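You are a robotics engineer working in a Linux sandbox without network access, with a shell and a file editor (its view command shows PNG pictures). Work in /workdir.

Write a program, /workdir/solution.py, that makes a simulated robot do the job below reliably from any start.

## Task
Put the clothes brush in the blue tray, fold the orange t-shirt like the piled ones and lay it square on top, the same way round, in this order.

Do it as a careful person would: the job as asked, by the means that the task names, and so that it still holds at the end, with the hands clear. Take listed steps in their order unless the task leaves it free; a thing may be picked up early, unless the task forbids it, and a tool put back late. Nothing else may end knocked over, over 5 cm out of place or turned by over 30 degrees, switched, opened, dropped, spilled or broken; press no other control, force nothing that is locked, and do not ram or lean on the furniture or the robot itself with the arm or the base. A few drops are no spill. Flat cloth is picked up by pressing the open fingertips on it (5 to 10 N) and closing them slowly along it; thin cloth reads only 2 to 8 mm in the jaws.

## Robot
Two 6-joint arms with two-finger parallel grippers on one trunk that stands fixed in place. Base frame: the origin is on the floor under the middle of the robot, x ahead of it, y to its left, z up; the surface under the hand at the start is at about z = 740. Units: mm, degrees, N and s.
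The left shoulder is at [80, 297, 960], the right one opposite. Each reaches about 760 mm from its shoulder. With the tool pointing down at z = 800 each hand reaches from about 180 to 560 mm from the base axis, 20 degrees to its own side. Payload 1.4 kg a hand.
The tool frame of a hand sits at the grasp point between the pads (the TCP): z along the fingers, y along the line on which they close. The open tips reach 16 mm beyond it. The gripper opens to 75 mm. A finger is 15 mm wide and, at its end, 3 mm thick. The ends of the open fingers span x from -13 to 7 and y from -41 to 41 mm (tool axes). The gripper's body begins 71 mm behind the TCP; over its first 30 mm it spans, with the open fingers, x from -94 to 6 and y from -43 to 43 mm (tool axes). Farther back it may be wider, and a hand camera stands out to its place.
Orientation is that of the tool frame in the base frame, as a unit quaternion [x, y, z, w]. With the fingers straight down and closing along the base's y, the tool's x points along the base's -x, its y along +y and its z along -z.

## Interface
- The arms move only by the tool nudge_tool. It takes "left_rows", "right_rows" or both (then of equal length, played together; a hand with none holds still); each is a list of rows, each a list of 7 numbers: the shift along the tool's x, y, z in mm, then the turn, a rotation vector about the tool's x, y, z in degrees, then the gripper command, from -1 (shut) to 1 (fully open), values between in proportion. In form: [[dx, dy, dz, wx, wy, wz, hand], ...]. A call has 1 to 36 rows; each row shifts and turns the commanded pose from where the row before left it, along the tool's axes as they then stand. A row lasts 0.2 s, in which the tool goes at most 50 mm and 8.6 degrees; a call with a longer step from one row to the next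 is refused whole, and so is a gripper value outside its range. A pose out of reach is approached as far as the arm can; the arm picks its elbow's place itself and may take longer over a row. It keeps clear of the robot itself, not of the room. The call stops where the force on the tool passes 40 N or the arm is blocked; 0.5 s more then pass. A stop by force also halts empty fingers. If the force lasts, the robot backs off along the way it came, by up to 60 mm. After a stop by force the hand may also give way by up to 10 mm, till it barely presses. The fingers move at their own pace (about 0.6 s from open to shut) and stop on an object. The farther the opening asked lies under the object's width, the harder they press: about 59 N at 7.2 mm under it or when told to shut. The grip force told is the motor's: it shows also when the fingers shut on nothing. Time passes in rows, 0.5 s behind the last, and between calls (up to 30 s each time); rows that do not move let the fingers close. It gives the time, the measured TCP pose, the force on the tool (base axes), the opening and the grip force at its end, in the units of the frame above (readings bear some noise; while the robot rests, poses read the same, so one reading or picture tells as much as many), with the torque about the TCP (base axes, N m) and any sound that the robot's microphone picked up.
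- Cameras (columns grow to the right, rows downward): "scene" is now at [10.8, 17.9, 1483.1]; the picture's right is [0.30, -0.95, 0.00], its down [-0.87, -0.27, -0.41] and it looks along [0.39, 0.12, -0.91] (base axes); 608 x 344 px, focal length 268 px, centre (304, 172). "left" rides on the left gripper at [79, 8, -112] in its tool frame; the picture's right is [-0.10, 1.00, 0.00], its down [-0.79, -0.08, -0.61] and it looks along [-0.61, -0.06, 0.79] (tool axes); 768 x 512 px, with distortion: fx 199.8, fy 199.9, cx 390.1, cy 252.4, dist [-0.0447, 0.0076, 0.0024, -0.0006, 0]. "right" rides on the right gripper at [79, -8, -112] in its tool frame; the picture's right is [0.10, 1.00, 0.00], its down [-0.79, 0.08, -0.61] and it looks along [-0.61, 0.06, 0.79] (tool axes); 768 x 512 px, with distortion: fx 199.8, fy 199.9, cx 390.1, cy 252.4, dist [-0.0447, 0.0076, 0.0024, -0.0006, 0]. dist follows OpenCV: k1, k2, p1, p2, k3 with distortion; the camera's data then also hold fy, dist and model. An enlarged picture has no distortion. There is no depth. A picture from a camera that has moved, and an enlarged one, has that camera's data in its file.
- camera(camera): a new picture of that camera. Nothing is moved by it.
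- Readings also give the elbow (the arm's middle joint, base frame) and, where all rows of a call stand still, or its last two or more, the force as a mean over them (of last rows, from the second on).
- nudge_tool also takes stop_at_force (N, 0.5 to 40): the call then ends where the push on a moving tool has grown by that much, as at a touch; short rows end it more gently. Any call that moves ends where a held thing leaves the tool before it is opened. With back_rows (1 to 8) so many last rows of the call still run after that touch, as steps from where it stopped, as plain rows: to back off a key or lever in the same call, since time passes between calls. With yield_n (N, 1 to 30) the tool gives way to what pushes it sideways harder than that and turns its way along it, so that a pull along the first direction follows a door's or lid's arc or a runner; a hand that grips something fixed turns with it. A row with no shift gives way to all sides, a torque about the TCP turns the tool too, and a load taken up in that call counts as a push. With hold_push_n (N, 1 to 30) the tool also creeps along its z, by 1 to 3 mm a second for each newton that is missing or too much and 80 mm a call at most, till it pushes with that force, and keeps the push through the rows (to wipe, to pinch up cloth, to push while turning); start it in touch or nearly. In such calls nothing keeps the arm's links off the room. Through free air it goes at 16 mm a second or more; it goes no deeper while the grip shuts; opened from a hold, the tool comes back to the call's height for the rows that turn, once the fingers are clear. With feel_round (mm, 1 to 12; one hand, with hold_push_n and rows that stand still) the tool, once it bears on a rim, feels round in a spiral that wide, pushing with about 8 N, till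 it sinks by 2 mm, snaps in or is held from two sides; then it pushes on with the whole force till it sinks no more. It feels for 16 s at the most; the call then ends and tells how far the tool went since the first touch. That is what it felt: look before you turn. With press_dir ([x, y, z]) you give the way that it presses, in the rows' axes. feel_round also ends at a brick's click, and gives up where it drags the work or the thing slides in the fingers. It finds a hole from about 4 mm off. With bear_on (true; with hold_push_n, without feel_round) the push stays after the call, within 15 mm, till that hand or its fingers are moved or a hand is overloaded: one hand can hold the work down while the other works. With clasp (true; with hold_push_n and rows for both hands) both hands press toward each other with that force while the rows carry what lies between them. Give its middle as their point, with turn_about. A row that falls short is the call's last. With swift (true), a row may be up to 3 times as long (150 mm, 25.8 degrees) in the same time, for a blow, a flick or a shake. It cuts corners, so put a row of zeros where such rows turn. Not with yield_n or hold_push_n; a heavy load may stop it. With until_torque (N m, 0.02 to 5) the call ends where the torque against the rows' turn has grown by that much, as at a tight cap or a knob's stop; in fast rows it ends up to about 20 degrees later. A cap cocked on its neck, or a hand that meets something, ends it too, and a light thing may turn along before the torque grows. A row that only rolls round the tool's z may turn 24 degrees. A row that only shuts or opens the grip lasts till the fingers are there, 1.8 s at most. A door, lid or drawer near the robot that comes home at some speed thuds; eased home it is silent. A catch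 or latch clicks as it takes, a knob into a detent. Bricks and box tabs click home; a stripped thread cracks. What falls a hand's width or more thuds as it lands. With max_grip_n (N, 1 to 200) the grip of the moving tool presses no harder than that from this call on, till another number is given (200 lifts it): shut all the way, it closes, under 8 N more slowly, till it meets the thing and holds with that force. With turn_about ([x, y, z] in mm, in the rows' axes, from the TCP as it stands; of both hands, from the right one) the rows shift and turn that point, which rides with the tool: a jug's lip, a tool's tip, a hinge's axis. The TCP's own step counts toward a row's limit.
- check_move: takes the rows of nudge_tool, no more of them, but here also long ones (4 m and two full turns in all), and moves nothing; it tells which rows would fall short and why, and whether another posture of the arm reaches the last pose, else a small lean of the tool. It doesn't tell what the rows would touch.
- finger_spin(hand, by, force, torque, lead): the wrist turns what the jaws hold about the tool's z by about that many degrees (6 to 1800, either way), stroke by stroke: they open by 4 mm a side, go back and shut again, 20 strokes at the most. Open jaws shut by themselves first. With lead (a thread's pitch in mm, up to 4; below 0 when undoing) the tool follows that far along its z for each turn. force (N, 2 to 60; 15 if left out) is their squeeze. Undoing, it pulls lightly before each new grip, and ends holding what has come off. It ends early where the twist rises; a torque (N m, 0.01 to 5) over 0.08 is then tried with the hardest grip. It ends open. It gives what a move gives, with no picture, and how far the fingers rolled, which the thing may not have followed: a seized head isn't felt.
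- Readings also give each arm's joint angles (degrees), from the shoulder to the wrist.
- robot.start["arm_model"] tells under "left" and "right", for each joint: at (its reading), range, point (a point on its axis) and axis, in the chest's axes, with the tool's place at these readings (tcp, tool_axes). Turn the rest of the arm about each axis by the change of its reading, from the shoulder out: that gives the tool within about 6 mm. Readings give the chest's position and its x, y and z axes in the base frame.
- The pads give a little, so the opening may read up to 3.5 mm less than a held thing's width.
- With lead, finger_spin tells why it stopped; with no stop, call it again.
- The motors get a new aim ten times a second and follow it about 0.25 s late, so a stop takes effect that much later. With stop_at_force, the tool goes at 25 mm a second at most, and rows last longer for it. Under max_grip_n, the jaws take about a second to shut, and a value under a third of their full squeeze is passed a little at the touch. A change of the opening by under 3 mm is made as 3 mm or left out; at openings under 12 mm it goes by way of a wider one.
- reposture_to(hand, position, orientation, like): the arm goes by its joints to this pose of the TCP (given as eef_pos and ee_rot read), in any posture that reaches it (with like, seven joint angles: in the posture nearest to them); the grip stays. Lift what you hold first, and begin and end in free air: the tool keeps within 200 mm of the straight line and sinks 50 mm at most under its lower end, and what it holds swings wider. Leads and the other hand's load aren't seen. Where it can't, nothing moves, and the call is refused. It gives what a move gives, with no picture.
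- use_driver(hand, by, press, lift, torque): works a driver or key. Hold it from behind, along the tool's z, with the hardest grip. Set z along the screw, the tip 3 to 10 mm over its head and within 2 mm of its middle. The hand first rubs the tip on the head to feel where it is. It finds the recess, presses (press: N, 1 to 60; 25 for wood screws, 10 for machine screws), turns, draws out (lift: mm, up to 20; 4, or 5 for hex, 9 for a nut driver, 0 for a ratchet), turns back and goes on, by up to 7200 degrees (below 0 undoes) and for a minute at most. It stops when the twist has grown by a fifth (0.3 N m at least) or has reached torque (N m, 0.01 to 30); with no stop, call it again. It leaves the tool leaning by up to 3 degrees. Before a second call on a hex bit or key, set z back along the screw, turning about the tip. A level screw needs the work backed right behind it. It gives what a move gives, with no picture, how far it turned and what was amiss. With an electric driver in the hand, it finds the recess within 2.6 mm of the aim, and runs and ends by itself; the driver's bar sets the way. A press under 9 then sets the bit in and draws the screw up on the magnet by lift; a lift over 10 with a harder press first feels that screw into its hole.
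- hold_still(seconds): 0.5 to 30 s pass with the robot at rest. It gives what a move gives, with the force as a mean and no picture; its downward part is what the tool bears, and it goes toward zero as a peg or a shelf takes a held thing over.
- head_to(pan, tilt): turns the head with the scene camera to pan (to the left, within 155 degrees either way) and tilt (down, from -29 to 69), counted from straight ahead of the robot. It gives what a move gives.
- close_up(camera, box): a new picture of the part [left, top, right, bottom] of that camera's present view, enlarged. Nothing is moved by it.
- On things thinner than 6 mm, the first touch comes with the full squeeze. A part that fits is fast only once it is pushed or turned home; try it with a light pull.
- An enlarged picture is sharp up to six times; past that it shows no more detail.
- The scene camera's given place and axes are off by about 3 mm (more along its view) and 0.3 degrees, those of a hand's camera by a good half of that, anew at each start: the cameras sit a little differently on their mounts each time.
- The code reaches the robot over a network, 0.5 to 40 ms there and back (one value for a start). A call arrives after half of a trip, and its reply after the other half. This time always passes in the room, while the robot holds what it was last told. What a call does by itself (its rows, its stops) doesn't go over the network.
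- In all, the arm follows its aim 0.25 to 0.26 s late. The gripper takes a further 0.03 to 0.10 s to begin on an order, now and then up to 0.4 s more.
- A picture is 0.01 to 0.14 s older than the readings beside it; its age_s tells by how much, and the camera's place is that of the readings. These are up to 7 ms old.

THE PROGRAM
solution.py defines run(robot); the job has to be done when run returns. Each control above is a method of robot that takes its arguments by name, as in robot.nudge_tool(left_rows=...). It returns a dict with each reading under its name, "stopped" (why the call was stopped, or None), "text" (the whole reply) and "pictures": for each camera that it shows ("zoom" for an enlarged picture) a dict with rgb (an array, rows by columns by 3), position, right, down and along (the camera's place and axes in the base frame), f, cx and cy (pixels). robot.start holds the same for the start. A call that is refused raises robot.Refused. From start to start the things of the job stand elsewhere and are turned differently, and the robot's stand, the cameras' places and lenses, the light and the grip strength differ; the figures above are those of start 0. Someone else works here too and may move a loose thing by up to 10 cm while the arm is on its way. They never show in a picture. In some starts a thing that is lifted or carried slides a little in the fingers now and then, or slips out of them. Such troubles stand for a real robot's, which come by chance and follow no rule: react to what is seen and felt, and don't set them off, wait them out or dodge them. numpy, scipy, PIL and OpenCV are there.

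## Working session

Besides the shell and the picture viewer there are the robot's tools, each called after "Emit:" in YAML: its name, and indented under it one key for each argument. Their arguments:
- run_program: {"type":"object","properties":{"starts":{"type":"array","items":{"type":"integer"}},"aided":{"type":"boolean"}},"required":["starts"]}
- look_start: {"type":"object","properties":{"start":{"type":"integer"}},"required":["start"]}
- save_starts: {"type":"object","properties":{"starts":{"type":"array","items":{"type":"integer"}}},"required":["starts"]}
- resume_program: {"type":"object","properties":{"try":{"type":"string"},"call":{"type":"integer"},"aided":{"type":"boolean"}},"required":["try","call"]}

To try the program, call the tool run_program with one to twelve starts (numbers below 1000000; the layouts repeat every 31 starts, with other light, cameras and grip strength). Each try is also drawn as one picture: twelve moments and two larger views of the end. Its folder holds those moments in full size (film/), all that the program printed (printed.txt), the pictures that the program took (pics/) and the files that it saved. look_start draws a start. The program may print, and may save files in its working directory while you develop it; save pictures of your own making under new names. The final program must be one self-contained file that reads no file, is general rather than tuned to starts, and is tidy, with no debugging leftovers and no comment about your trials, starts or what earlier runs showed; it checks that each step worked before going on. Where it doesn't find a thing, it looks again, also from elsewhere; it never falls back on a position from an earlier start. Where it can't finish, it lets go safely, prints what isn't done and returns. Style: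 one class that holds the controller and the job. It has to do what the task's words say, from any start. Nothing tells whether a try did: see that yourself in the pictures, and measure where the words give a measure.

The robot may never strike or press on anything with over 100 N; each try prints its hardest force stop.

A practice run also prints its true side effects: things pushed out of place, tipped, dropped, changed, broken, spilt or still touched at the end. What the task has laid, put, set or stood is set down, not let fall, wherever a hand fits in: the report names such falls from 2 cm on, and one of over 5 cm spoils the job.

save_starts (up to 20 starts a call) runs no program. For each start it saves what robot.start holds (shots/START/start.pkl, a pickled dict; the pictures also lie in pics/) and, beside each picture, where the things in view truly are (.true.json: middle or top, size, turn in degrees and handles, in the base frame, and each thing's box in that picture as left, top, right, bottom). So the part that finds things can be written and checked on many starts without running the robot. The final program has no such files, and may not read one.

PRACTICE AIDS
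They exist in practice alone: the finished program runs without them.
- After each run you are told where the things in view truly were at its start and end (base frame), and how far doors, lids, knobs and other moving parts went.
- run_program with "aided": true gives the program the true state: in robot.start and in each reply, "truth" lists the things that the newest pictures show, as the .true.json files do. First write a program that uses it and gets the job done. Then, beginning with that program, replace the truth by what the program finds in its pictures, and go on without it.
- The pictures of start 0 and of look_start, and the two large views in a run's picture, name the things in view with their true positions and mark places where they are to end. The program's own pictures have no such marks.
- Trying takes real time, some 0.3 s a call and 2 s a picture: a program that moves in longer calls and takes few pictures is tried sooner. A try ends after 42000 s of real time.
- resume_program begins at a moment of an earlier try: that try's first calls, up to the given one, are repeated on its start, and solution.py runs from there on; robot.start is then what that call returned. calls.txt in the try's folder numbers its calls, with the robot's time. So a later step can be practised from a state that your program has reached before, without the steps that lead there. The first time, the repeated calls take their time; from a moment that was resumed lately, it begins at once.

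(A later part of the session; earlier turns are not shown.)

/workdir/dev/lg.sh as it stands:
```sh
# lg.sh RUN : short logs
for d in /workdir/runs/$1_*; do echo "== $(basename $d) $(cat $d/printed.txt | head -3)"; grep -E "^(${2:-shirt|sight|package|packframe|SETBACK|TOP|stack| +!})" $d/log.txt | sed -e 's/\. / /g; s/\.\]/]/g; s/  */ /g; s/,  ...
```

Emit:
run_program:
  starts: [625,634,638,636,639,622,620,629,632,641,646,650]

```text
start 625: the program ran to its end; ended at 228 s after 93 calls; force stops 0; side effects: none; picture: runs/044_start625/film.png
truly, at the start (base frame, mm): clothes brush middle [395.0, -33.0, 757.0], turned 177.0 degrees; tee tray top [640.0, -183.0, 744.0], turned -87.0 degrees; orange t-shirt middle [554.0, 240.0, 742.0], its own corners (two of the hem, then the upper outer ends) [[304.0, 45.0, 742.0], [285.0, 409.0, 743.0], [667.0, 521.0, 743.0], [695.0, -27.0, 743.0]], the middle of its top edge [778.0, 252.0, 742.0], 100% lying open; remote middle [349.0, -620.0, 749.0], turned -10.0 degrees; preamp middle [489.0, -630.0, 751.0], turned -98.0 degrees; folded club shirt middle [421.0, -230.0, 771.0], turned -83.0 degrees; folded club shirt middle [424.0, -234.0, 750.0], turned -86.0 degrees; mailer left inner wall middle [406.0, -741.0, 741.0], turned to 0.0 degrees (shut 90.0, open 0.0); mailer left wall top middle [406.0, -775.0, 741.0], turned to 0.0 degrees (shut 90.0, open 0.0); mailer left outer wall middle [406.0, -810.0, 741.0], turned to -0.0 degrees (shut 90.0, open 0.0); mailer left front ear middle [317.0, -819.0, 741.0], turned to -0.0 degrees (shut 90.0, open 0.0); badge carton middle [714.0, -420.0, 770.0], turned -90.0 degrees; mailer left back ear middle [495.0, -819.0, 741.0], turned to 0.0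 degrees (shut 90.0, open 0.0)
truly, at the end (base frame, mm): clothes brush middle [649.0, -175.0, 761.0], turned 87.0 degrees; tee tray top [640.0, -183.0, 744.0], turned -87.0 degrees; orange t-shirt middle [418.0, -226.0, 793.0], its own corners (two of the hem, then the upper outer ends) [[534.0, -131.0, 789.0], [524.0, -291.0, 799.0], [457.0, -196.0, 791.0], [463.0, -232.0, 787.0]], the middle of its top edge [540.0, -218.0, 782.0], 30% lying open; paper tape roll middle [324.0, 560.0, 752.0], turned -90.0 degrees; remote middle [349.0, -620.0, 749.0], turned -10.0 degrees; preamp middle [489.0, -630.0, 751.0], turned -98.0 degrees; mailer left inner wall middle [406.0, -741.0, 741.0], turned to 0.0 degrees (shut 90.0, open 0.0); mailer left wall top middle [406.0, -775.0, 741.0], turned to 0.0 degrees (shut 90.0, open 0.0); mailer left front ear middle [317.0, -819.0, 741.0], turned to -0.0 degrees (shut 90.0, open 0.0); mailer left outer wall middle [406.0, -810.0, 741.0], turned to -0.0 degrees (shut 90.0, open 0.0); folded club shirt middle [421.0, -230.0, 771.0], turned -83.0 degrees; folded club shirt middle [424.0, -234.0, 750.0], turned -86.0 degrees; mailer left back ear middle [495.0, -819.0, 741.0], turned to 0.0 degrees (shut 90.0, open 0.0); mailer front wall middle [316.0, -940.0, 741.0], turned to 0.0 degrees (shut 90.0, open 0.0)
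truly, parts that move: mailer left inner wall turns from 90 (shut) to 0 (open) degrees: 0 at the start, 0 to 0 on the way, 0 at the end; mailer left wall top turns from 90 (shut) to 0 (open) degrees: 0 at the start, 0 to 0 on the way, 0 at the end; mailer left outer wall turns from 90 (shut) to 0 (open) degrees: -0 at the start, -0 to -0 on the way, -0 at the end; mailer left front ear turns from 90 (shut) to 0 (open) degrees: -0 at the start, -0 to -0 on the way, -0 at the end; mailer left back ear turns from 90 (shut) to 0 (open) degrees: 0 at the start, 0 to 0 on the way, 0 at the end; mailer front wall turns from 90 (shut) to 0 (open) degrees: 0 at the start, 0 to 0 on the way, 0 at the end; mailer left lid wing turns from 90 (shut) to 0 (open) degrees: 0 at the start, 0 to 0 on the way, 0 at the end

start 634: the program ran to its end; ended at 277 s after 114 calls; force stops 0; side effects: none; picture: runs/044_start634/film.png
truly, at the start (base frame, mm): clothes brush middle [355.0, 24.0, 757.0], turned 30.0 degrees; tee tray top [627.0, -171.0, 744.0], turned -95.0 degrees; orange t-shirt middle [539.0, 275.0, 742.0], its own corners (two of the hem, then the upper outer ends) [[290.0, 78.0, 742.0], [269.0, 443.0, 743.0], [650.0, 557.0, 743.0], [681.0, 9.0, 743.0]], the middle of its top edge [763.0, 288.0, 742.0], 100% lying open; folded club shirt middle [415.0, -218.0, 771.0], turned -90.0 degrees; folded club shirt middle [413.0, -227.0, 750.0], turned -92.0 degrees; paper tape roll middle [324.0, 610.0, 752.0], turned -90.0 degrees; blue tray middle [627.0, -171.0, 751.0], turned -95.0 degrees
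truly, at the end (base frame, mm): clothes brush middle [618.0, -178.0, 761.0], turned -97.0 degrees; tee tray top [627.0, -171.0, 744.0], turned -95.0 degrees; orange t-shirt middle [398.0, -205.0, 795.0], its own corners (two of the hem, then the upper outer ends) [[494.0, -159.0, 786.0], [509.0, -255.0, 786.0], [429.0, -196.0, 791.0], [435.0, -232.0, 790.0]], the middle of its top edge [526.0, -211.0, 783.0], 29% lying open; paper tape roll middle [324.0, 610.0, 752.0], turned -90.0 degrees; remote middle [349.0, -570.0, 749.0], turned -10.0 degrees; preamp middle [489.0, -580.0, 751.0], turned -98.0 degrees; mailer left inner wall middle [406.0, -691.0, 741.0], turned to 0.0 degrees (shut 90.0, open 0.0); mailer left wall top middle [406.0, -725.0, 741.0], turned to 0.0 degrees (shut 90.0, open 0.0); mailer left front ear middle [317.0, -769.0, 741.0], turned to -0.0 degrees (shut 90.0, open 0.0); mailer left outer wall middle [406.0, -760.0, 741.0], turned to -0.0 degrees (shut 90.0, open 0.0); mailer left back ear middle [495.0, -769.0, 741.0], turned to 0.0 degrees (shut 90.0, open 0.0); folded club shirt middle [415.0, -218.0, 771.0], turned -90.0 degrees; folded club shirt middle [413.0, -227.0, 750.0], turned -92.0 degrees; mailer front wall middle [316.0, -890.0, 741.0], turned to 0.0 degrees (shut 90.0, open 0.0); mailer middle [406.0, -890.0, 741.0], turned -90.0 degrees; mailer left lid wing middle [586.0, -780.0, 741.0], turned to 0.0 degrees (shut 90.0, open 0.0)
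truly, parts that move: mailer left inner wall turns from 90 (shut) to 0 (open) degrees: 0 at the start, 0 to 0 on the way, 0 at the end; mailer left wall top turns from 90 (shut) to 0 (open) degrees: 0 at the start, 0 to 0 on the way, 0 at the end; mailer left outer wall turns from 90 (shut) to 0 (open) degrees: -0 at the start, -0 to -0 on the way, -0 at the end; mailer left back ear turns from 90 (shut) to 0 (open) degrees: 0 at the start, 0 to 0 on the way, 0 at the end; mailer left lid wing turns from 90 (shut) to 0 (open) degrees: 0 at the start, 0 to 0 on the way, 0 at the end; mailer back wall turns from 90 (shut) to 0 (open) degrees: -0 at the start, -0 to -0 on the way, -0 at the end; mailer left front ear turns from 90 (shut) to 0 (open) degrees: -0 at the start, -0 to -0 on the way, -0 at the end; mailer front wall turns from 90 (shut) to 0 (open) degrees: 0 at the start, 0 to 0 on the way, 0 at the end

start 638: the program ran to its end; ended at 237 s after 94 calls; force stops 0; side effects: none; picture: runs/044_start638/film.png
truly, at the start (base frame, mm): clothes brush middle [426.0, -173.0, 757.0], turned -28.0 degrees; tee tray top [612.0, -322.0, 744.0], turned -96.0 degrees; orange t-shirt middle [500.0, 72.0, 742.0], its own corners (two of the hem, then the upper outer ends) [[252.0, -126.0, 742.0], [229.0, 238.0, 743.0], [609.0, 354.0, 743.0], [644.0, -193.0, 743.0]], the middle of its top edge [724.0, 86.0, 742.0], 100% lying open; folded club shirt middle [356.0, -413.0, 771.0], turned -88.0 degrees; folded club shirt middle [355.0, -420.0, 750.0], turned -90.0 degrees; blue tray middle [612.0, -322.0, 751.0], turned -96.0 degrees; paper tape roll middle [274.0, 410.0, 752.0], turned -90.0 degrees
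truly, at the end (base frame, mm): clothes brush middle [613.0, -321.0, 761.0], turned -97.0 degrees; tee tray top [612.0, -321.0, 744.0], turned -96.0 degrees; orange t-shirt middle [337.0, -408.0, 793.0], its own corners (two of the hem, then the upper outer ends) [[422.0, -349.0, 787.0], [445.0, -461.0, 786.0], [389.0, -379.0, 794.0], [399.0, -419.0, 787.0]], the middle of its top edge [470.0, -410.0, 783.0], 31% lying open; folded club shirt middle [356.0, -413.0, 771.0], turned -88.0 degrees; folded club shirt middle [355.0, -420.0, 750.0], turned -90.0 degrees; paper tape roll middle [274.0, 410.0, 752.0], turned -90.0 degrees; remote middle [299.0, -770.0, 749.0], turned -10.0 degrees; preamp middle [439.0, -780.0, 751.0], turned -98.0 degrees; mailer left inner wall middle [356.0, -891.0, 741.0], turned to 0.0 degrees (shut 90.0, open 0.0); badge carton middle [664.0, -570.0, 770.0], turned -90.0 degrees; mailer left wall top middle [356.0, -925.0, 741.0], turned to 0.0 degrees (shut 90.0, open 0.0); blue tray middle [612.0, -321.0, 751.0], turned -96.0 degrees
truly, parts that move: mailer left inner wall turns from 90 (shut) to 0 (open) degrees: 0 at the start, 0 to 0 on the way, 0 at the end; mailer left wall top turns from 90 (shut) to 0 (open) degrees: 0 at the start, 0 to 0 on the way, 0 at the end

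start 636: the program ran to its end; ended at 261 s after 106 calls; force stops 0; side effects: none; picture: runs/044_start636/film.png
truly, at the start (base frame, mm): clothes brush middle [456.0, -222.0, 757.0], turned -4.0 degrees; tee tray top [609.0, -375.0, 744.0], turned -94.0 degrees; orange t-shirt middle [494.0, 74.0, 742.0], its own corners (two of the hem, then the upper outer ends) [[246.0, -124.0, 742.0], [223.0, 240.0, 743.0], [604.0, 356.0, 743.0], [638.0, -192.0, 743.0]], the middle of its top edge [718.0, 88.0, 742.0], 100% lying open; folded club shirt middle [366.0, -425.0, 771.0], turned -89.0 degrees; folded club shirt middle [364.0, -433.0, 750.0], turned -91.0 degrees; paper tape roll middle [274.0, 410.0, 752.0], turned -90.0 degrees; blue tray middle [609.0, -375.0, 751.0], turned -94.0 degrees
truly, at the end (base frame, mm): clothes brush middle [612.0, -372.0, 761.0], turned 92.0 degrees; tee tray top [609.0, -375.0, 744.0], turned -94.0 degrees; orange t-shirt middle [356.0, -425.0, 794.0], its own corners (two of the hem, then the upper outer ends) [[476.0, -362.0, 790.0], [466.0, -453.0, 790.0], [403.0, -389.0, 802.0], [408.0, -438.0, 792.0]], the middle of its top edge [477.0, -436.0, 785.0], 28% lying open; folded club shirt middle [366.0, -425.0, 771.0], turned -89.0 degrees; folded club shirt middle [364.0, -433.0, 750.0], turned -91.0 degrees; paper tape roll middle [274.0, 410.0, 752.0], turned -90.0 degrees; remote middle [299.0, -770.0, 749.0], turned -10.0 degrees; preamp middle [439.0, -780.0, 751.0], turned -98.0 degrees; mailer left inner wall middle [356.0, -891.0, 741.0], turned to 0.0 degrees (shut 90.0, open 0.0); badge carton middle [664.0, -570.0, 770.0], turned -90.0 degrees; blue tray middle [609.0, -375.0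, 751.0], turned -94.0 degrees; mailer left wall top middle [356.0, -925.0, 741.0], turned to 0.0 degrees (shut 90.0, open 0.0)
truly, parts that move: mailer left inner wall turns from 90 (shut) to 0 (open) degrees: 0 at the start, 0 to 0 on the way, 0 at the end; mailer left wall top turns from 90 (shut) to 0 (open) degrees: 0 at the start, 0 to 0 on the way, 0 at the end

start 639: the program ran to its end; ended at 274 s after 106 calls; force stops 0; side effects: none; picture: runs/044_start639/film.png
truly, at the start (base frame, mm): clothes brush middle [316.0, -86.0, 757.0], turned -172.0 degrees; tee tray top [542.0, -168.0, 744.0], turned -74.0 degrees; orange t-shirt middle [454.0, 240.0, 742.0], its own corners (two of the hem, then the upper outer ends) [[204.0, 45.0, 742.0], [185.0, 409.0, 743.0], [567.0, 521.0, 743.0], [595.0, -27.0, 743.0]], the middle of its top edge [678.0, 252.0, 742.0], 100% lying open; folded club shirt middle [306.0, -269.0, 771.0], turned -87.0 degrees; folded club shirt middle [305.0, -276.0, 750.0], turned -90.0 degrees; blue tray middle [542.0, -168.0, 751.0], turned -74.0 degrees; paper tape roll middle [224.0, 560.0, 752.0], turned -90.0 degrees
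truly, at the end (base frame, mm): clothes brush middle [550.0, -162.0, 761.0], turned 101.0 degrees; tee tray top [542.0, -168.0, 744.0], turned -74.0 degrees; orange t-shirt middle [317.0, -267.0, 794.0], its own corners (two of the hem, then the upper outer ends) [[421.0, -178.0, 778.0], [371.0, -335.0, 783.0], [358.0, -314.0, 801.0], [365.0, -262.0, 787.0]], the middle of its top edge [440.0, -240.0, 758.0], 32% lying open; paper tape roll middle [224.0, 560.0, 752.0], turned -90.0 degrees; remote middle [249.0, -620.0, 749.0], turned -10.0 degrees; preamp middle [389.0, -630.0, 751.0], turned -98.0 degrees; mailer left inner wall middle [306.0, -741.0, 741.0], turned to 0.0 degrees (shut 90.0, open 0.0); mailer left wall top middle [306.0, -775.0, 741.0], turned to 0.0 degrees (shut 90.0, open 0.0); mailer left outer wall middle [306.0, -810.0, 741.0], turned to -0.0 degrees (shut 90.0, open 0.0); folded club shirt middle [306.0, -269.0, 771.0], turned -87.0 degrees; mailer left front ear middle [217.0, -819.0, 741.0], turned to -0.0 degrees (shut 90.0, open 0.0); folded club shirt middle [305.0, -276.0, 750.0], turned -90.0 degrees; mailer left back ear middle [395.0, -819.0, 741.0], turned to 0.0 degrees (shut 90.0, open 0.0); badge carton middle [614.0, -420.0, 770.0], turned -90.0 degrees; mailer left lid wing middle [486.0, -830.0, 741.0], turned to 0.0 degrees (shut 90.0, open 0.0); mailer middle [306.0, -940.0, 741.0], turned -90.0 degrees
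truly, parts that move: mailer left inner wall turns from 90 (shut) to 0 (open) degrees: 0 at the start, 0 to 0 on the way, 0 at the end; mailer left wall top turns from 90 (shut) to 0 (open) degrees: 0 at the start, 0 to 0 on the way, 0 at the end; mailer left outer wall turns from 90 (shut) to 0 (open) degrees: -0 at the start, -0 to -0 on the way, -0 at the end; mailer left front ear turns from 90 (shut) to 0 (open) degrees: -0 at the start, -0 to -0 on the way, -0 at the end; mailer left back ear turns from 90 (shut) to 0 (open) degrees: 0 at the start, 0 to 0 on the way, 0 at the end; mailer left lid wing turns from 90 (shut) to 0 (open) degrees: 0 at the start, 0 to 0 on the way, 0 at the end; mailer back wall turns from 90 (shut) to 0 (open) degrees: -0 at the start, -0 to -0 on the way, -0 at the end
Not done: lay the t-shirt on the pile (the t-shirt does not lie square on the pile).

start 622: the program ran to its end; ended at 224 s after 94 calls; force stops 0; side effects: none; picture: runs/044_start622/film.png
truly, at the start (base frame, mm): clothes brush middle [413.0, -230.0, 757.0], turned -29.0 degrees; tee tray top [602.0, -343.0, 744.0], turned -57.0 degrees; orange t-shirt middle [454.0, 90.0, 742.0], its own corners (two of the hem, then the upper outer ends) [[204.0, -105.0, 742.0], [185.0, 259.0, 743.0], [567.0, 371.0, 743.0], [595.0, -177.0, 743.0]], the middle of its top edge [678.0, 102.0, 742.0], 100% lying open; folded club shirt middle [304.0, -424.0, 771.0], turned -90.0 degrees; folded club shirt middle [301.0, -433.0, 750.0], turned -92.0 degrees; remote middle [249.0, -770.0, 749.0], turned -10.0 degrees; preamp middle [389.0, -780.0, 751.0], turned -98.0 degrees; paper tape roll middle [224.0, 410.0, 752.0], turned -90.0 degrees
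truly, at the end (base frame, mm): clothes brush middle [601.0, -328.0, 761.0], turned -56.0 degrees; tee tray top [602.0, -343.0, 744.0], turned -57.0 degrees; orange t-shirt middle [320.0, -422.0, 793.0], its own corners (two of the hem, then the upper outer ends) [[396.0, -314.0, 775.0], [419.0, -490.0, 786.0], [360.0, -388.0, 789.0], [428.0, -312.0, 772.0]], the middle of its top edge [434.0, -483.0, 789.0], 31% lying open; folded club shirt middle [303.0, -424.0, 771.0], turned -90.0 degrees; folded club shirt middle [301.0, -433.0, 750.0], turned -92.0 degrees; paper tape roll middle [224.0, 410.0, 752.0], turned -90.0 degrees; remote middle [249.0, -770.0, 749.0], turned -10.0 degrees; preamp middle [389.0, -780.0, 751.0], turned -98.0 degrees; badge carton middle [614.0, -570.0, 770.0], turned -90.0 degrees; mailer left inner wall middle [306.0, -891.0, 741.0], turned to 0.0 degrees (shut 90.0, open 0.0); blue tray middle [602.0, -343.0, 751.0], turned -57.0 degrees; mailer left wall top middle [306.0, -925.0, 741.0], turned to 0.0 degrees (shut 90.0, open 0.0)
truly, parts that move: mailer left inner wall turns from 90 (shut) to 0 (open) degrees: 0 at the start, 0 to 0 on the way, 0 at the end; mailer left wall top turns from 90 (shut) to 0 (open) degrees: 0 at the start, 0 to 0 on the way, 0 at the end; room door lever turns from 0 (shut) to 40 (open) degrees: -0 at the start, -0 to -0 on the way, -0 at the end
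Not done: lay the t-shirt on the pile (the t-shirt does not lie square on the pile).

start 620: the program ran to its end; ended at 238 s after 99 calls; force stops 0; side effects: none; picture: runs/044_start620/film.png
truly, at the start (base frame, mm): clothes brush middle [325.0, -70.0, 757.0], turned 168.0 degrees; tee tray top [603.0, -215.0, 744.0], turned -129.0 degrees; orange t-shirt middle [454.0, 240.0, 742.0], its own corners (two of the hem, then the upper outer ends) [[204.0, 45.0, 742.0], [185.0, 409.0, 743.0], [567.0, 521.0, 743.0], [595.0, -27.0, 743.0]], the middle of its top edge [678.0, 252.0, 742.0], 100% lying open; folded club shirt middle [323.0, -282.0, 771.0], turned -86.0 degrees; folded club shirt middle [324.0, -288.0, 750.0], turned -89.0 degrees; paper tape roll middle [224.0, 560.0, 752.0], turned -90.0 degrees
truly, at the end (base frame, mm): clothes brush middle [601.0, -219.0, 761.0], turned -128.0 degrees; tee tray top [603.0, -215.0, 744.0], turned -129.0 degrees; orange t-shirt middle [308.0, -274.0, 794.0], its own corners (two of the hem, then the upper outer ends) [[421.0, -192.0, 786.0], [419.0, -317.0, 794.0], [353.0, -245.0, 791.0], [354.0, -306.0, 797.0]], the middle of its top edge [432.0, -269.0, 783.0], 29% lying open; paper tape roll middle [224.0, 560.0, 752.0], turned -90.0 degrees; remote middle [249.0, -620.0, 749.0], turned -10.0 degrees; preamp middle [389.0, -630.0, 751.0], turned -98.0 degrees; mailer left inner wall middle [306.0, -741.0, 741.0], turned to 0.0 degrees (shut 90.0, open 0.0); mailer left wall top middle [306.0, -775.0, 741.0], turned to 0.0 degrees (shut 90.0, open 0.0); folded club shirt middle [323.0, -282.0, 771.0], turned -86.0 degrees; folded club shirt middle [324.0, -288.0, 750.0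], turned -89.0 degrees; mailer left outer wall middle [306.0, -810.0, 741.0], turned to -0.0 degrees (shut 90.0, open 0.0); mailer left front ear middle [217.0, -819.0, 741.0], turned to -0.0 degrees (shut 90.0, open 0.0); mailer left back ear middle [395.0, -819.0, 741.0], turned to 0.0 degrees (shut 90.0, open 0.0); badge carton middle [614.0, -420.0, 770.0], turned -90.0 degrees; mailer left lid wing middle [486.0, -830.0, 741.0], turned to 0.0 degrees (shut 90.0, open 0.0); mailer middle [306.0, -940.0, 741.0], turned -90.0 degrees
truly, parts that move: mailer left inner wall turns from 90 (shut) to 0 (open) degrees: 0 at the start, 0 to 0 on the way, 0 at the end; mailer left wall top turns from 90 (shut) to 0 (open) degrees: 0 at the start, 0 to 0 on the way, 0 at the end; mailer left outer wall turns from 90 (shut) to 0 (open) degrees: -0 at the start, -0 to -0 on the way, -0 at the end; mailer left front ear turns from 90 (shut) to 0 (open) degrees: -0 at the start, -0 to -0 on the way, -0 at the end; mailer left back ear turns from 90 (shut) to 0 (open) degrees: 0 at the start, 0 to 0 on the way, 0 at the end; mailer left lid wing turns from 90 (shut) to 0 (open) degrees: 0 at the start, 0 to 0 on the way, 0 at the end; mailer back wall turns from 90 (shut) to 0 (open) degrees: -0 at the start, -0 to -0 on the way, -0 at the end

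start 629: the program ran to its end; ended at 44 s after 40 calls; force stops 0; side effects: none; picture: runs/044_start629/film.png
truly, at the start (base frame, mm): clothes brush middle [415.0, -200.0, 757.0], turned -17.0 degrees; tee tray top [617.0, -274.0, 744.0], turned -105.0 degrees; orange t-shirt middle [454.0, 140.0, 742.0], its own corners (two of the hem, then the upper outer ends) [[204.0, -55.0, 742.0], [185.0, 309.0, 743.0], [567.0, 421.0, 743.0], [595.0, -127.0, 743.0]], the middle of its top edge [678.0, 152.0, 742.0], 100% lying open; folded club shirt middle [307.0, -395.0, 771.0], turned -88.0 degrees; folded club shirt middle [306.0, -402.0, 750.0], turned -90.0 degrees; blue tray middle [617.0, -274.0, 751.0], turned -105.0 degrees; paper tape roll middle [224.0, 460.0, 752.0], turned -90.0 degrees
truly, at the end (base frame, mm): clothes brush middle [612.0, -261.0, 763.0], turned -102.0 degrees; tee tray top [617.0, -274.0, 744.0], turned -105.0 degrees; orange t-shirt middle [454.0, 140.0, 742.0], its own corners (two of the hem, then the upper outer ends) [[204.0, -55.0, 742.0], [185.0, 309.0, 743.0], [567.0, 421.0, 743.0], [595.0, -127.0, 743.0]], the middle of its top edge [678.0, 152.0, 742.0], 100% lying open; folded club shirt middle [307.0, -395.0, 771.0], turned -88.0 degrees; paper tape roll middle [224.0, 460.0, 752.0], turned -90.0 degrees; folded club shirt middle [306.0, -402.0, 750.0], turned -90.0 degrees; remote middle [249.0, -720.0, 749.0], turned -10.0 degrees; preamp middle [389.0, -730.0, 751.0], turned -98.0 degrees; badge carton middle [614.0, -520.0, 770.0], turned -90.0 degrees; mailer left inner wall middle [306.0, -841.0, 741.0], turned to 0.0 degrees (shut 90.0, open 0.0); mailer left wall top middle [306.0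, -875.0, 741.0], turned to 0.0 degrees (shut 90.0, open 0.0); mailer left outer wall middle [306.0, -910.0, 741.0], turned to -0.0 degrees (shut 90.0, open 0.0); mailer left back ear middle [395.0, -919.0, 741.0], turned to 0.0 degrees (shut 90.0, open 0.0); mailer left front ear middle [217.0, -919.0, 741.0], turned to -0.0 degrees (shut 90.0, open 0.0)
truly, parts that move: mailer left inner wall turns from 90 (shut) to 0 (open) degrees: 0 at the start, 0 to 0 on the way, 0 at the end; mailer left wall top turns from 90 (shut) to 0 (open) degrees: 0 at the start, 0 to 0 on the way, 0 at the end; mailer left outer wall turns from 90 (shut) to 0 (open) degrees: -0 at the start, -0 to -0 on the way, -0 at the end; mailer left back ear turns from 90 (shut) to 0 (open) degrees: 0 at the start, 0 to 0 on the way, 0 at the end; mailer left front ear turns from 90 (shut) to 0 (open) degrees: -0 at the start, -0 to -0 on the way, -0 at the end
Not done: put the brush in the tray; fold the t-shirt; lay the t-shirt on the pile (the brush, tray or pile cannot be found).

start 632: the program ran to its end; ended at 253 s after 97 calls; force stops 0; side effects: none; picture: runs/044_start632/film.png
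truly, at the start (base frame, mm): clothes brush middle [362.0, -49.0, 757.0], turned 12.0 degrees; orange t-shirt middle [554.0, 290.0, 742.0], its own corners (two of the hem, then the upper outer ends) [[304.0, 95.0, 742.0], [285.0, 459.0, 743.0], [667.0, 571.0, 743.0], [695.0, 23.0, 743.0]], the middle of its top edge [778.0, 302.0, 742.0], 100% lying open; folded club shirt middle [419.0, -221.0, 771.0], turned -87.0 degrees; folded club shirt middle [419.0, -227.0, 750.0], turned -89.0 degrees
truly, at the end (base frame, mm): clothes brush middle [699.0, -166.0, 761.0], turned -102.0 degrees; tee tray top [691.0, -183.0, 744.0], turned -102.0 degrees; orange t-shirt middle [410.0, -210.0, 795.0], its own corners (two of the hem, then the upper outer ends) [[513.0, -163.0, 788.0], [505.0, -253.0, 785.0], [420.0, -176.0, 803.0], [465.0, -220.0, 796.0]], the middle of its top edge [540.0, -208.0, 779.0], 29% lying open; paper tape roll middle [324.0, 610.0, 752.0], turned -90.0 degrees; remote middle [349.0, -570.0, 749.0], turned -10.0 degrees; preamp middle [489.0, -580.0, 751.0], turned -98.0 degrees; mailer left inner wall middle [406.0, -691.0, 741.0], turned to 0.0 degrees (shut 90.0, open 0.0); mailer left wall top middle [406.0, -725.0, 741.0], turned to 0.0 degrees (shut 90.0, open 0.0); mailer left front ear middle [317.0, -769.0, 741.0], turned to -0.0 degrees (shut 90.0, open 0.0); mailer left outer wall middle [406.0, -760.0, 741.0], turned to -0.0 degrees (shut 90.0, open 0.0); mailer left back ear middle [495.0, -769.0, 741.0], turned to 0.0 degrees (shut 90.0, open 0.0); folded club shirt middle [419.0, -221.0, 771.0], turned -87.0 degrees; folded club shirt middle [419.0, -227.0, 750.0], turned -89.0 degrees; mailer front wall middle [316.0, -890.0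, 741.0], turned to 0.0 degrees (shut 90.0, open 0.0); mailer middle [406.0, -890.0, 741.0], turned -90.0 degrees; mailer left lid wing middle [586.0, -780.0, 741.0], turned to 0.0 degrees (shut 90.0, open 0.0)
truly, parts that move: mailer left inner wall turns from 90 (shut) to 0 (open) degrees: 0 at the start, 0 to 0 on the way, 0 at the end; mailer left wall top turns from 90 (shut) to 0 (open) degrees: 0 at the start, 0 to 0 on the way, 0 at the end; mailer left front ear turns from 90 (shut) to 0 (open) degrees: -0 at the start, -0 to -0 on the way, -0 at the end; mailer left outer wall turns from 90 (shut) to 0 (open) degrees: -0 at the start, -0 to -0 on the way, -0 at the end; mailer left back ear turns from 90 (shut) to 0 (open) degrees: 0 at the start, 0 to 0 on the way, 0 at the end; mailer front wall turns from 90 (shut) to 0 (open) degrees: 0 at the start, 0 to 0 on the way, 0 at the end; mailer left lid wing turns from 90 (shut) to 0 (open) degrees: 0 at the start, 0 to 0 on the way, 0 at the end; mailer back wall turns from 90 (shut) to 0 (open) degrees: -0 at the start, -0 to -0 on the way, -0 at the end

start 641: the program ran to its end; ended at 264 s after 110 calls; force stops 0; side effects: none; picture: runs/044_start641/film.png
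truly, at the start (base frame, mm): clothes brush middle [333.0, -129.0, 757.0], turned -9.0 degrees; tee tray top [589.0, -308.0, 744.0], turned -95.0 degrees; orange t-shirt middle [504.0, 190.0, 742.0], its own corners (two of the hem, then the upper outer ends) [[254.0, -5.0, 742.0], [235.0, 359.0, 743.0], [617.0, 471.0, 743.0], [645.0, -77.0, 743.0]], the middle of its top edge [728.0, 202.0, 742.0], 100% lying open; folded club shirt middle [370.0, -341.0, 771.0], turned -94.0 degrees; folded club shirt middle [367.0, -352.0, 750.0], turned -97.0 degrees; blue tray middle [589.0, -308.0, 751.0], turned -95.0 degrees; paper tape roll middle [274.0, 510.0, 752.0], turned -90.0 degrees
truly, at the end (base frame, mm): clothes brush middle [596.0, -304.0, 761.0], turned -94.0 degrees; tee tray top [589.0, -308.0, 744.0], turned -95.0 degrees; orange t-shirt middle [354.0, -349.0, 795.0], its own corners (two of the hem, then the upper outer ends) [[483.0, -317.0, 786.0], [454.0, -392.0, 796.0], [398.0, -337.0, 795.0], [368.0, -403.0, 793.0]], the middle of its top edge [477.0, -369.0, 783.0], 26% lying open; paper tape roll middle [274.0, 510.0, 752.0], turned -90.0 degrees; remote middle [299.0, -670.0, 749.0], turned -10.0 degrees; preamp middle [439.0, -680.0, 751.0], turned -98.0 degrees; folded club shirt middle [370.0, -341.0, 771.0], turned -94.0 degrees; folded club shirt middle [367.0, -352.0, 750.0], turned -97.0 degrees; mailer left inner wall middle [356.0, -791.0, 741.0], turned to 0.0 degrees (shut 90.0, open 0.0); mailer left wall top middle [356.0, -825.0, 741.0], turned to 0.0 degrees (shut 90.0, open 0.0); mailer left outer wall middle [356.0, -860.0, 741.0], turned to -0.0 degrees (shut 90.0, open 0.0); mailer left front ear middle [267.0, -869.0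, 741.0], turned to -0.0 degrees (shut 90.0, open 0.0); mailer left back ear middle [445.0, -869.0, 741.0], turned to 0.0 degrees (shut 90.0, open 0.0); badge carton middle [664.0, -470.0, 770.0], turned -90.0 degrees; blue tray middle [589.0, -308.0, 751.0], turned -95.0 degrees
truly, parts that move: mailer left inner wall turns from 90 (shut) to 0 (open) degrees: 0 at the start, 0 to 0 on the way, 0 at the end; mailer left outer wall turns from 90 (shut) to 0 (open) degrees: -0 at the start, -0 to -0 on the way, -0 at the end; mailer left front ear turns from 90 (shut) to 0 (open) degrees: -0 at the start, -0 to -0 on the way, -0 at the end; mailer left back ear turns from 90 (shut) to 0 (open) degrees: 0 at the start, 0 to 0 on the way, 0 at the end; mailer left wall top turns from 90 (shut) to 0 (open) degrees: 0 at the start, 0 to 0 on the way, 0 at the end

start 646: the program ran to its end; ended at 233 s after 100 calls; force stops 0; side effects: none; picture: runs/044_start646/film.png
truly, at the start (base frame, mm): clothes brush middle [337.0, -71.0, 757.0], turned 160.0 degrees; tee tray top [642.0, -153.0, 744.0], turned -107.0 degrees; orange t-shirt middle [454.0, 240.0, 742.0], its own corners (two of the hem, then the upper outer ends) [[204.0, 45.0, 742.0], [185.0, 409.0, 743.0], [567.0, 521.0, 743.0], [595.0, -27.0, 743.0]], the middle of its top edge [678.0, 252.0, 742.0], 100% lying open; folded club shirt middle [310.0, -267.0, 771.0], turned -91.0 degrees; folded club shirt middle [308.0, -276.0, 750.0], turned -94.0 degrees
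truly, at the end (base frame, mm): clothes brush middle [640.0, -140.0, 763.0], turned 80.0 degrees; tee tray top [638.0, -153.0, 744.0], turned -107.0 degrees; orange t-shirt middle [297.0, -261.0, 795.0], its own corners (two of the hem, then the upper outer ends) [[403.0, -200.0, 790.0], [394.0, -334.0, 786.0], [343.0, -215.0, 799.0], [347.0, -297.0, 797.0]], the middle of its top edge [424.0, -259.0, 783.0], 29% lying open; paper tape roll middle [224.0, 560.0, 752.0], turned -90.0 degrees; remote middle [249.0, -620.0, 749.0], turned -10.0 degrees; preamp middle [389.0, -630.0, 751.0], turned -98.0 degrees; mailer left inner wall middle [306.0, -741.0, 741.0], turned to 0.0 degrees (shut 90.0, open 0.0); mailer left wall top middle [306.0, -775.0, 741.0], turned to 0.0 degrees (shut 90.0, open 0.0); folded club shirt middle [310.0, -267.0, 771.0], turned -91.0 degrees; folded club shirt middle [308.0, -276.0, 750.0], turned -94.0 degrees; mailer left outer wall middle [306.0, -810.0, 741.0], turned to -0.0 degrees (shut 90.0, open 0.0); mailer left front ear middle [217.0, -819.0, 741.0], turned to -0.0 degrees (shut 90.0, open 0.0); mailer left back ear middle [395.0, -819.0, 741.0], turned to 0.0 degrees (shut 90.0, open 0.0); badge carton middle [614.0, -420.0, 770.0], turned -90.0 degrees; mailer left lid wing middle [486.0, -830.0, 741.0], turned to 0.0 degrees (shut 90.0, open 0.0)
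truly, parts that move: mailer left inner wall turns from 90 (shut) to 0 (open) degrees: 0 at the start, 0 to 0 on the way, 0 at the end; mailer left wall top turns from 90 (shut) to 0 (open) degrees: 0 at the start, 0 to 0 on the way, 0 at the end; mailer left outer wall turns from 90 (shut) to 0 (open) degrees: -0 at the start, -0 to -0 on the way, -0 at the end; mailer left back ear turns from 90 (shut) to 0 (open) degrees: 0 at the start, 0 to 0 on the way, 0 at the end; mailer left front ear turns from 90 (shut) to 0 (open) degrees: -0 at the start, -0 to -0 on the way, -0 at the end; mailer left lid wing turns from 90 (shut) to 0 (open) degrees: 0 at the start, 0 to 0 on the way, 0 at the end

start 650: the program ran to its end; ended at 223 s after 90 calls; force stops 0; side effects: none; picture: runs/044_start650/film.png
truly, at the start (base frame, mm): clothes brush middle [388.0, -111.0, 757.0], turned -23.0 degrees; tee tray top [562.0, -202.0, 744.0], turned -82.0 degrees; orange t-shirt middle [469.0, 222.0, 742.0], its own corners (two of the hem, then the upper outer ends) [[217.0, 30.0, 742.0], [202.0, 394.0, 743.0], [585.0, 502.0, 743.0], [607.0, -47.0, 743.0]], the middle of its top edge [693.0, 231.0, 742.0], 100% lying open; folded club shirt middle [320.0, -296.0, 771.0], turned -94.0 degrees; folded club shirt middle [317.0, -308.0, 750.0], turned -97.0 degrees; blue tray middle [562.0, -202.0, 751.0], turned -82.0 degrees; paper tape roll middle [224.0, 560.0, 752.0], turned -90.0 degrees
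truly, at the end (base frame, mm): clothes brush middle [564.0, -206.0, 761.0], turned 95.0 degrees; tee tray top [562.0, -202.0, 744.0], turned -82.0 degrees; orange t-shirt middle [294.0, -286.0, 792.0], its own corners (two of the hem, then the upper outer ends) [[412.0, -258.0, 795.0], [410.0, -330.0, 788.0], [322.0, -240.0, 801.0], [331.0, -318.0, 793.0]], the middle of its top edge [417.0, -292.0, 791.0], 28% lying open; paper tape roll middle [224.0, 560.0, 752.0], turned -90.0 degrees; remote middle [249.0, -620.0, 749.0], turned -10.0 degrees; preamp middle [389.0, -630.0, 751.0], turned -98.0 degrees; mailer left inner wall middle [306.0, -741.0, 741.0], turned to 0.0 degrees (shut 90.0, open 0.0); mailer left wall top middle [306.0, -775.0, 741.0], turned to 0.0 degrees (shut 90.0, open 0.0); folded club shirt middle [320.0, -296.0, 771.0], turned -94.0 degrees; folded club shirt middle [317.0, -308.0, 750.0], turned -97.0 degrees; mailer left outer wall middle [306.0, -810.0, 741.0], turned to -0.0 degrees (shut 90.0, open 0.0); mailer left back ear middle [395.0, -819.0, 741.0], turned to 0.0 degrees (shut 90.0, open 0.0); mailer left front ear middle [217.0, -819.0, 741.0], turned to -0.0 degrees (shut 90.0, open 0.0); badge carton middle [614.0, -420.0, 770.0], turned -90.0 degrees; mailer left lid wing middle [486.0, -830.0, 741.0], turned to 0.0 degrees (shut 90.0, open 0.0); mailer middle [306.0, -940.0, 741.0], turned -90.0 degrees
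truly, parts that move: mailer left inner wall turns from 90 (shut) to 0 (open) degrees: 0 at the start, 0 to 0 on the way, 0 at the end; mailer left lid wing turns from 90 (shut) to 0 (open) degrees: 0 at the start, 0 to 0 on the way, 0 at the end; mailer left wall top turns from 90 (shut) to 0 (open) degrees: 0 at the start, 0 to 0 on the way, 0 at the end; mailer left outer wall turns from 90 (shut) to 0 (open) degrees: -0 at the start, -0 to -0 on the way, -0 at the end; mailer left back ear turns from 90 (shut) to 0 (open) degrees: 0 at the start, 0 to 0 on the way, 0 at the end; mailer back wall turns from 90 (shut) to 0 (open) degrees: -0 at the start, -0 to -0 on the way, -0 at the end; mailer left front ear turns from 90 (shut) to 0 (open) degrees: -0 at the start, -0 to -0 on the way, -0 at the end
```

```bash
cd /workdir/dev; python fin.py 044; bash lg.sh 044 'SETBACK|stack|packframe| +!' 
```

```text
== 044_start620 
packframe [494 82] 4.9 [244 210]
packframe [382 62] 167.5 [243 210]
stack print ([-31.0,9.0],0.1) far,left [-9 3] near,right [ 4 -12]
stack print ([-17.0,6.0],2.2) far,left [-4 20] near,right [ 6 -7]
== 044_start622 Not done: lay the t-shirt on the pile (the t-shirt does not lie square on the pile).
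packframe [494 63] 1.2 [253 199]
packframe [393 51] 170.0 [250 199]
stack print ([-35.0,9.0],0.6) far,left [-10 7] near,right [ 2 -13]
stack print ([-8.0,-22.0],-9.3) far,left [18 39] near,right [ 6 26]
== 044_start625 
packframe [525 81] -1.7 [246 217]
packframe [424 96] -179.5 [250 217]
packframe [381 82] -178.7 [250 217]
stack print ([-31.0,10.0],-0.1) far,left [-8 3] near,right [ 9 -11]
stack print ([-9.0,6.0],-1.6) far,left [ 5 17] near,right [13 11]
== 044_start629 Not done: put the brush in the tray; fold the t-shirt; lay the t-shirt on the pile (the brush, tray or pile cannot be found).
SETBACK move_brush the brush is not in the jaws
== 044_start632 
packframe [510 84] -1.8 [235 216]
packframe [419 104] 162.3 [245 217]
packframe [413 102] 162.1 [245 218]
stack print ([-30.0,11.0],-0.2) far,left [-9 1] near,right [ 8 -11]
stack print ([1.0,4.0],-2.0) far,left [ 2 15] near,right [ 13 -14]
== 044_start634 
packframe [500 97] -4.2 [237 224]
packframe [377 91] -162.9 [248 229]
packframe [377 110] 175.5 [248 229]
stack print ([-31.0,11.0],0.0) far,left [-10 0] near,right [ 8 -11]
stack print ([-12.0,10.0],3.1) far,left [-1 18] near,right [12 -9]
== 044_start636 
 ! stopped in row 6 (right hand): the held thing left the tool; the commanded pose is now the measured one
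SETBACK move_brush stopped in row 6 (right hand): the held thing left the tool; the commanded pose is now the measured one
packframe [503 81] 0.1 [245 208]
packframe [379 52] 173.9 [246 209]
stack print ([-30.0,14.0],0.2) far,left [-10 6] near,right [ 6 -14]
 ! stopped in row 6 (right hand): the held thing left the tool; the commanded pose is now the measured one
stack print ([-16.0,-7.0],-6.2) far,left [-1 16] near,right [ 9 -2]
== 044_start638 
packframe [489 97] -4.7 [241 213]
packframe [366 37] 168.0 [259 212]
stack print ([-31.0,15.0],-0.6) far,left [-8 8] near,right [ 6 -13]
stack print ([-14.0,-1.0],0.5) far,left [ 4 29] near,right [13 0]
== 044_start639 Not done: lay the t-shirt on the pile (the t-shirt does not lie square on the pile).
packframe [502 86] -1.2 [250 229]
packframe [371 89] -154.6 [243 231]
packframe [356 68] 178.7 [245 229]
stack print ([-32.0,9.0],0.4) far,left [-10 2] near,right [ 2 -11]
stack print ([12.0,8.0],9.9) far,left [12 36] near,right [ 4 21]
== 044_start641 
packframe [506 75] -0.2 [241 220]
packframe [392 60] 163.0 [248 219]
stack print ([-31.0,11.0],-0.1) far,left [-9 4] near,right [ 8 -11]
stack print ([-14.0,-15.0],-7.0) far,left [-1 8] near,right [12 1]
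== 044_start646 
 ! stopped in row 1 (right hand): the held thing left the tool; the commanded pose is now the measured one
SETBACK move_brush stopped in row 1 (right hand): the held thing left the tool; the commanded pose is now the measured one
packframe [500 83] -3.7 [236 219]
packframe [387 66] -177.6 [249 217]
stack print ([-32.0,10.0],0.0) far,left [-9 2] near,right [ 4 -12]
stack print ([-14.0,-0.0],5.8) far,left [ 2 10] near,right [ 6 -8]
== 044_start650 
packframe [504 90] -1.8 [248 217]
packframe [389 68] 172.5 [249 214]
stack print ([-31.0,10.0],0.7) far,left [-8 2] near,right [ 6 -11]
stack print ([-37.0,12.0],2.1) far,left [-13 15] near,right [ 10 -10]
```

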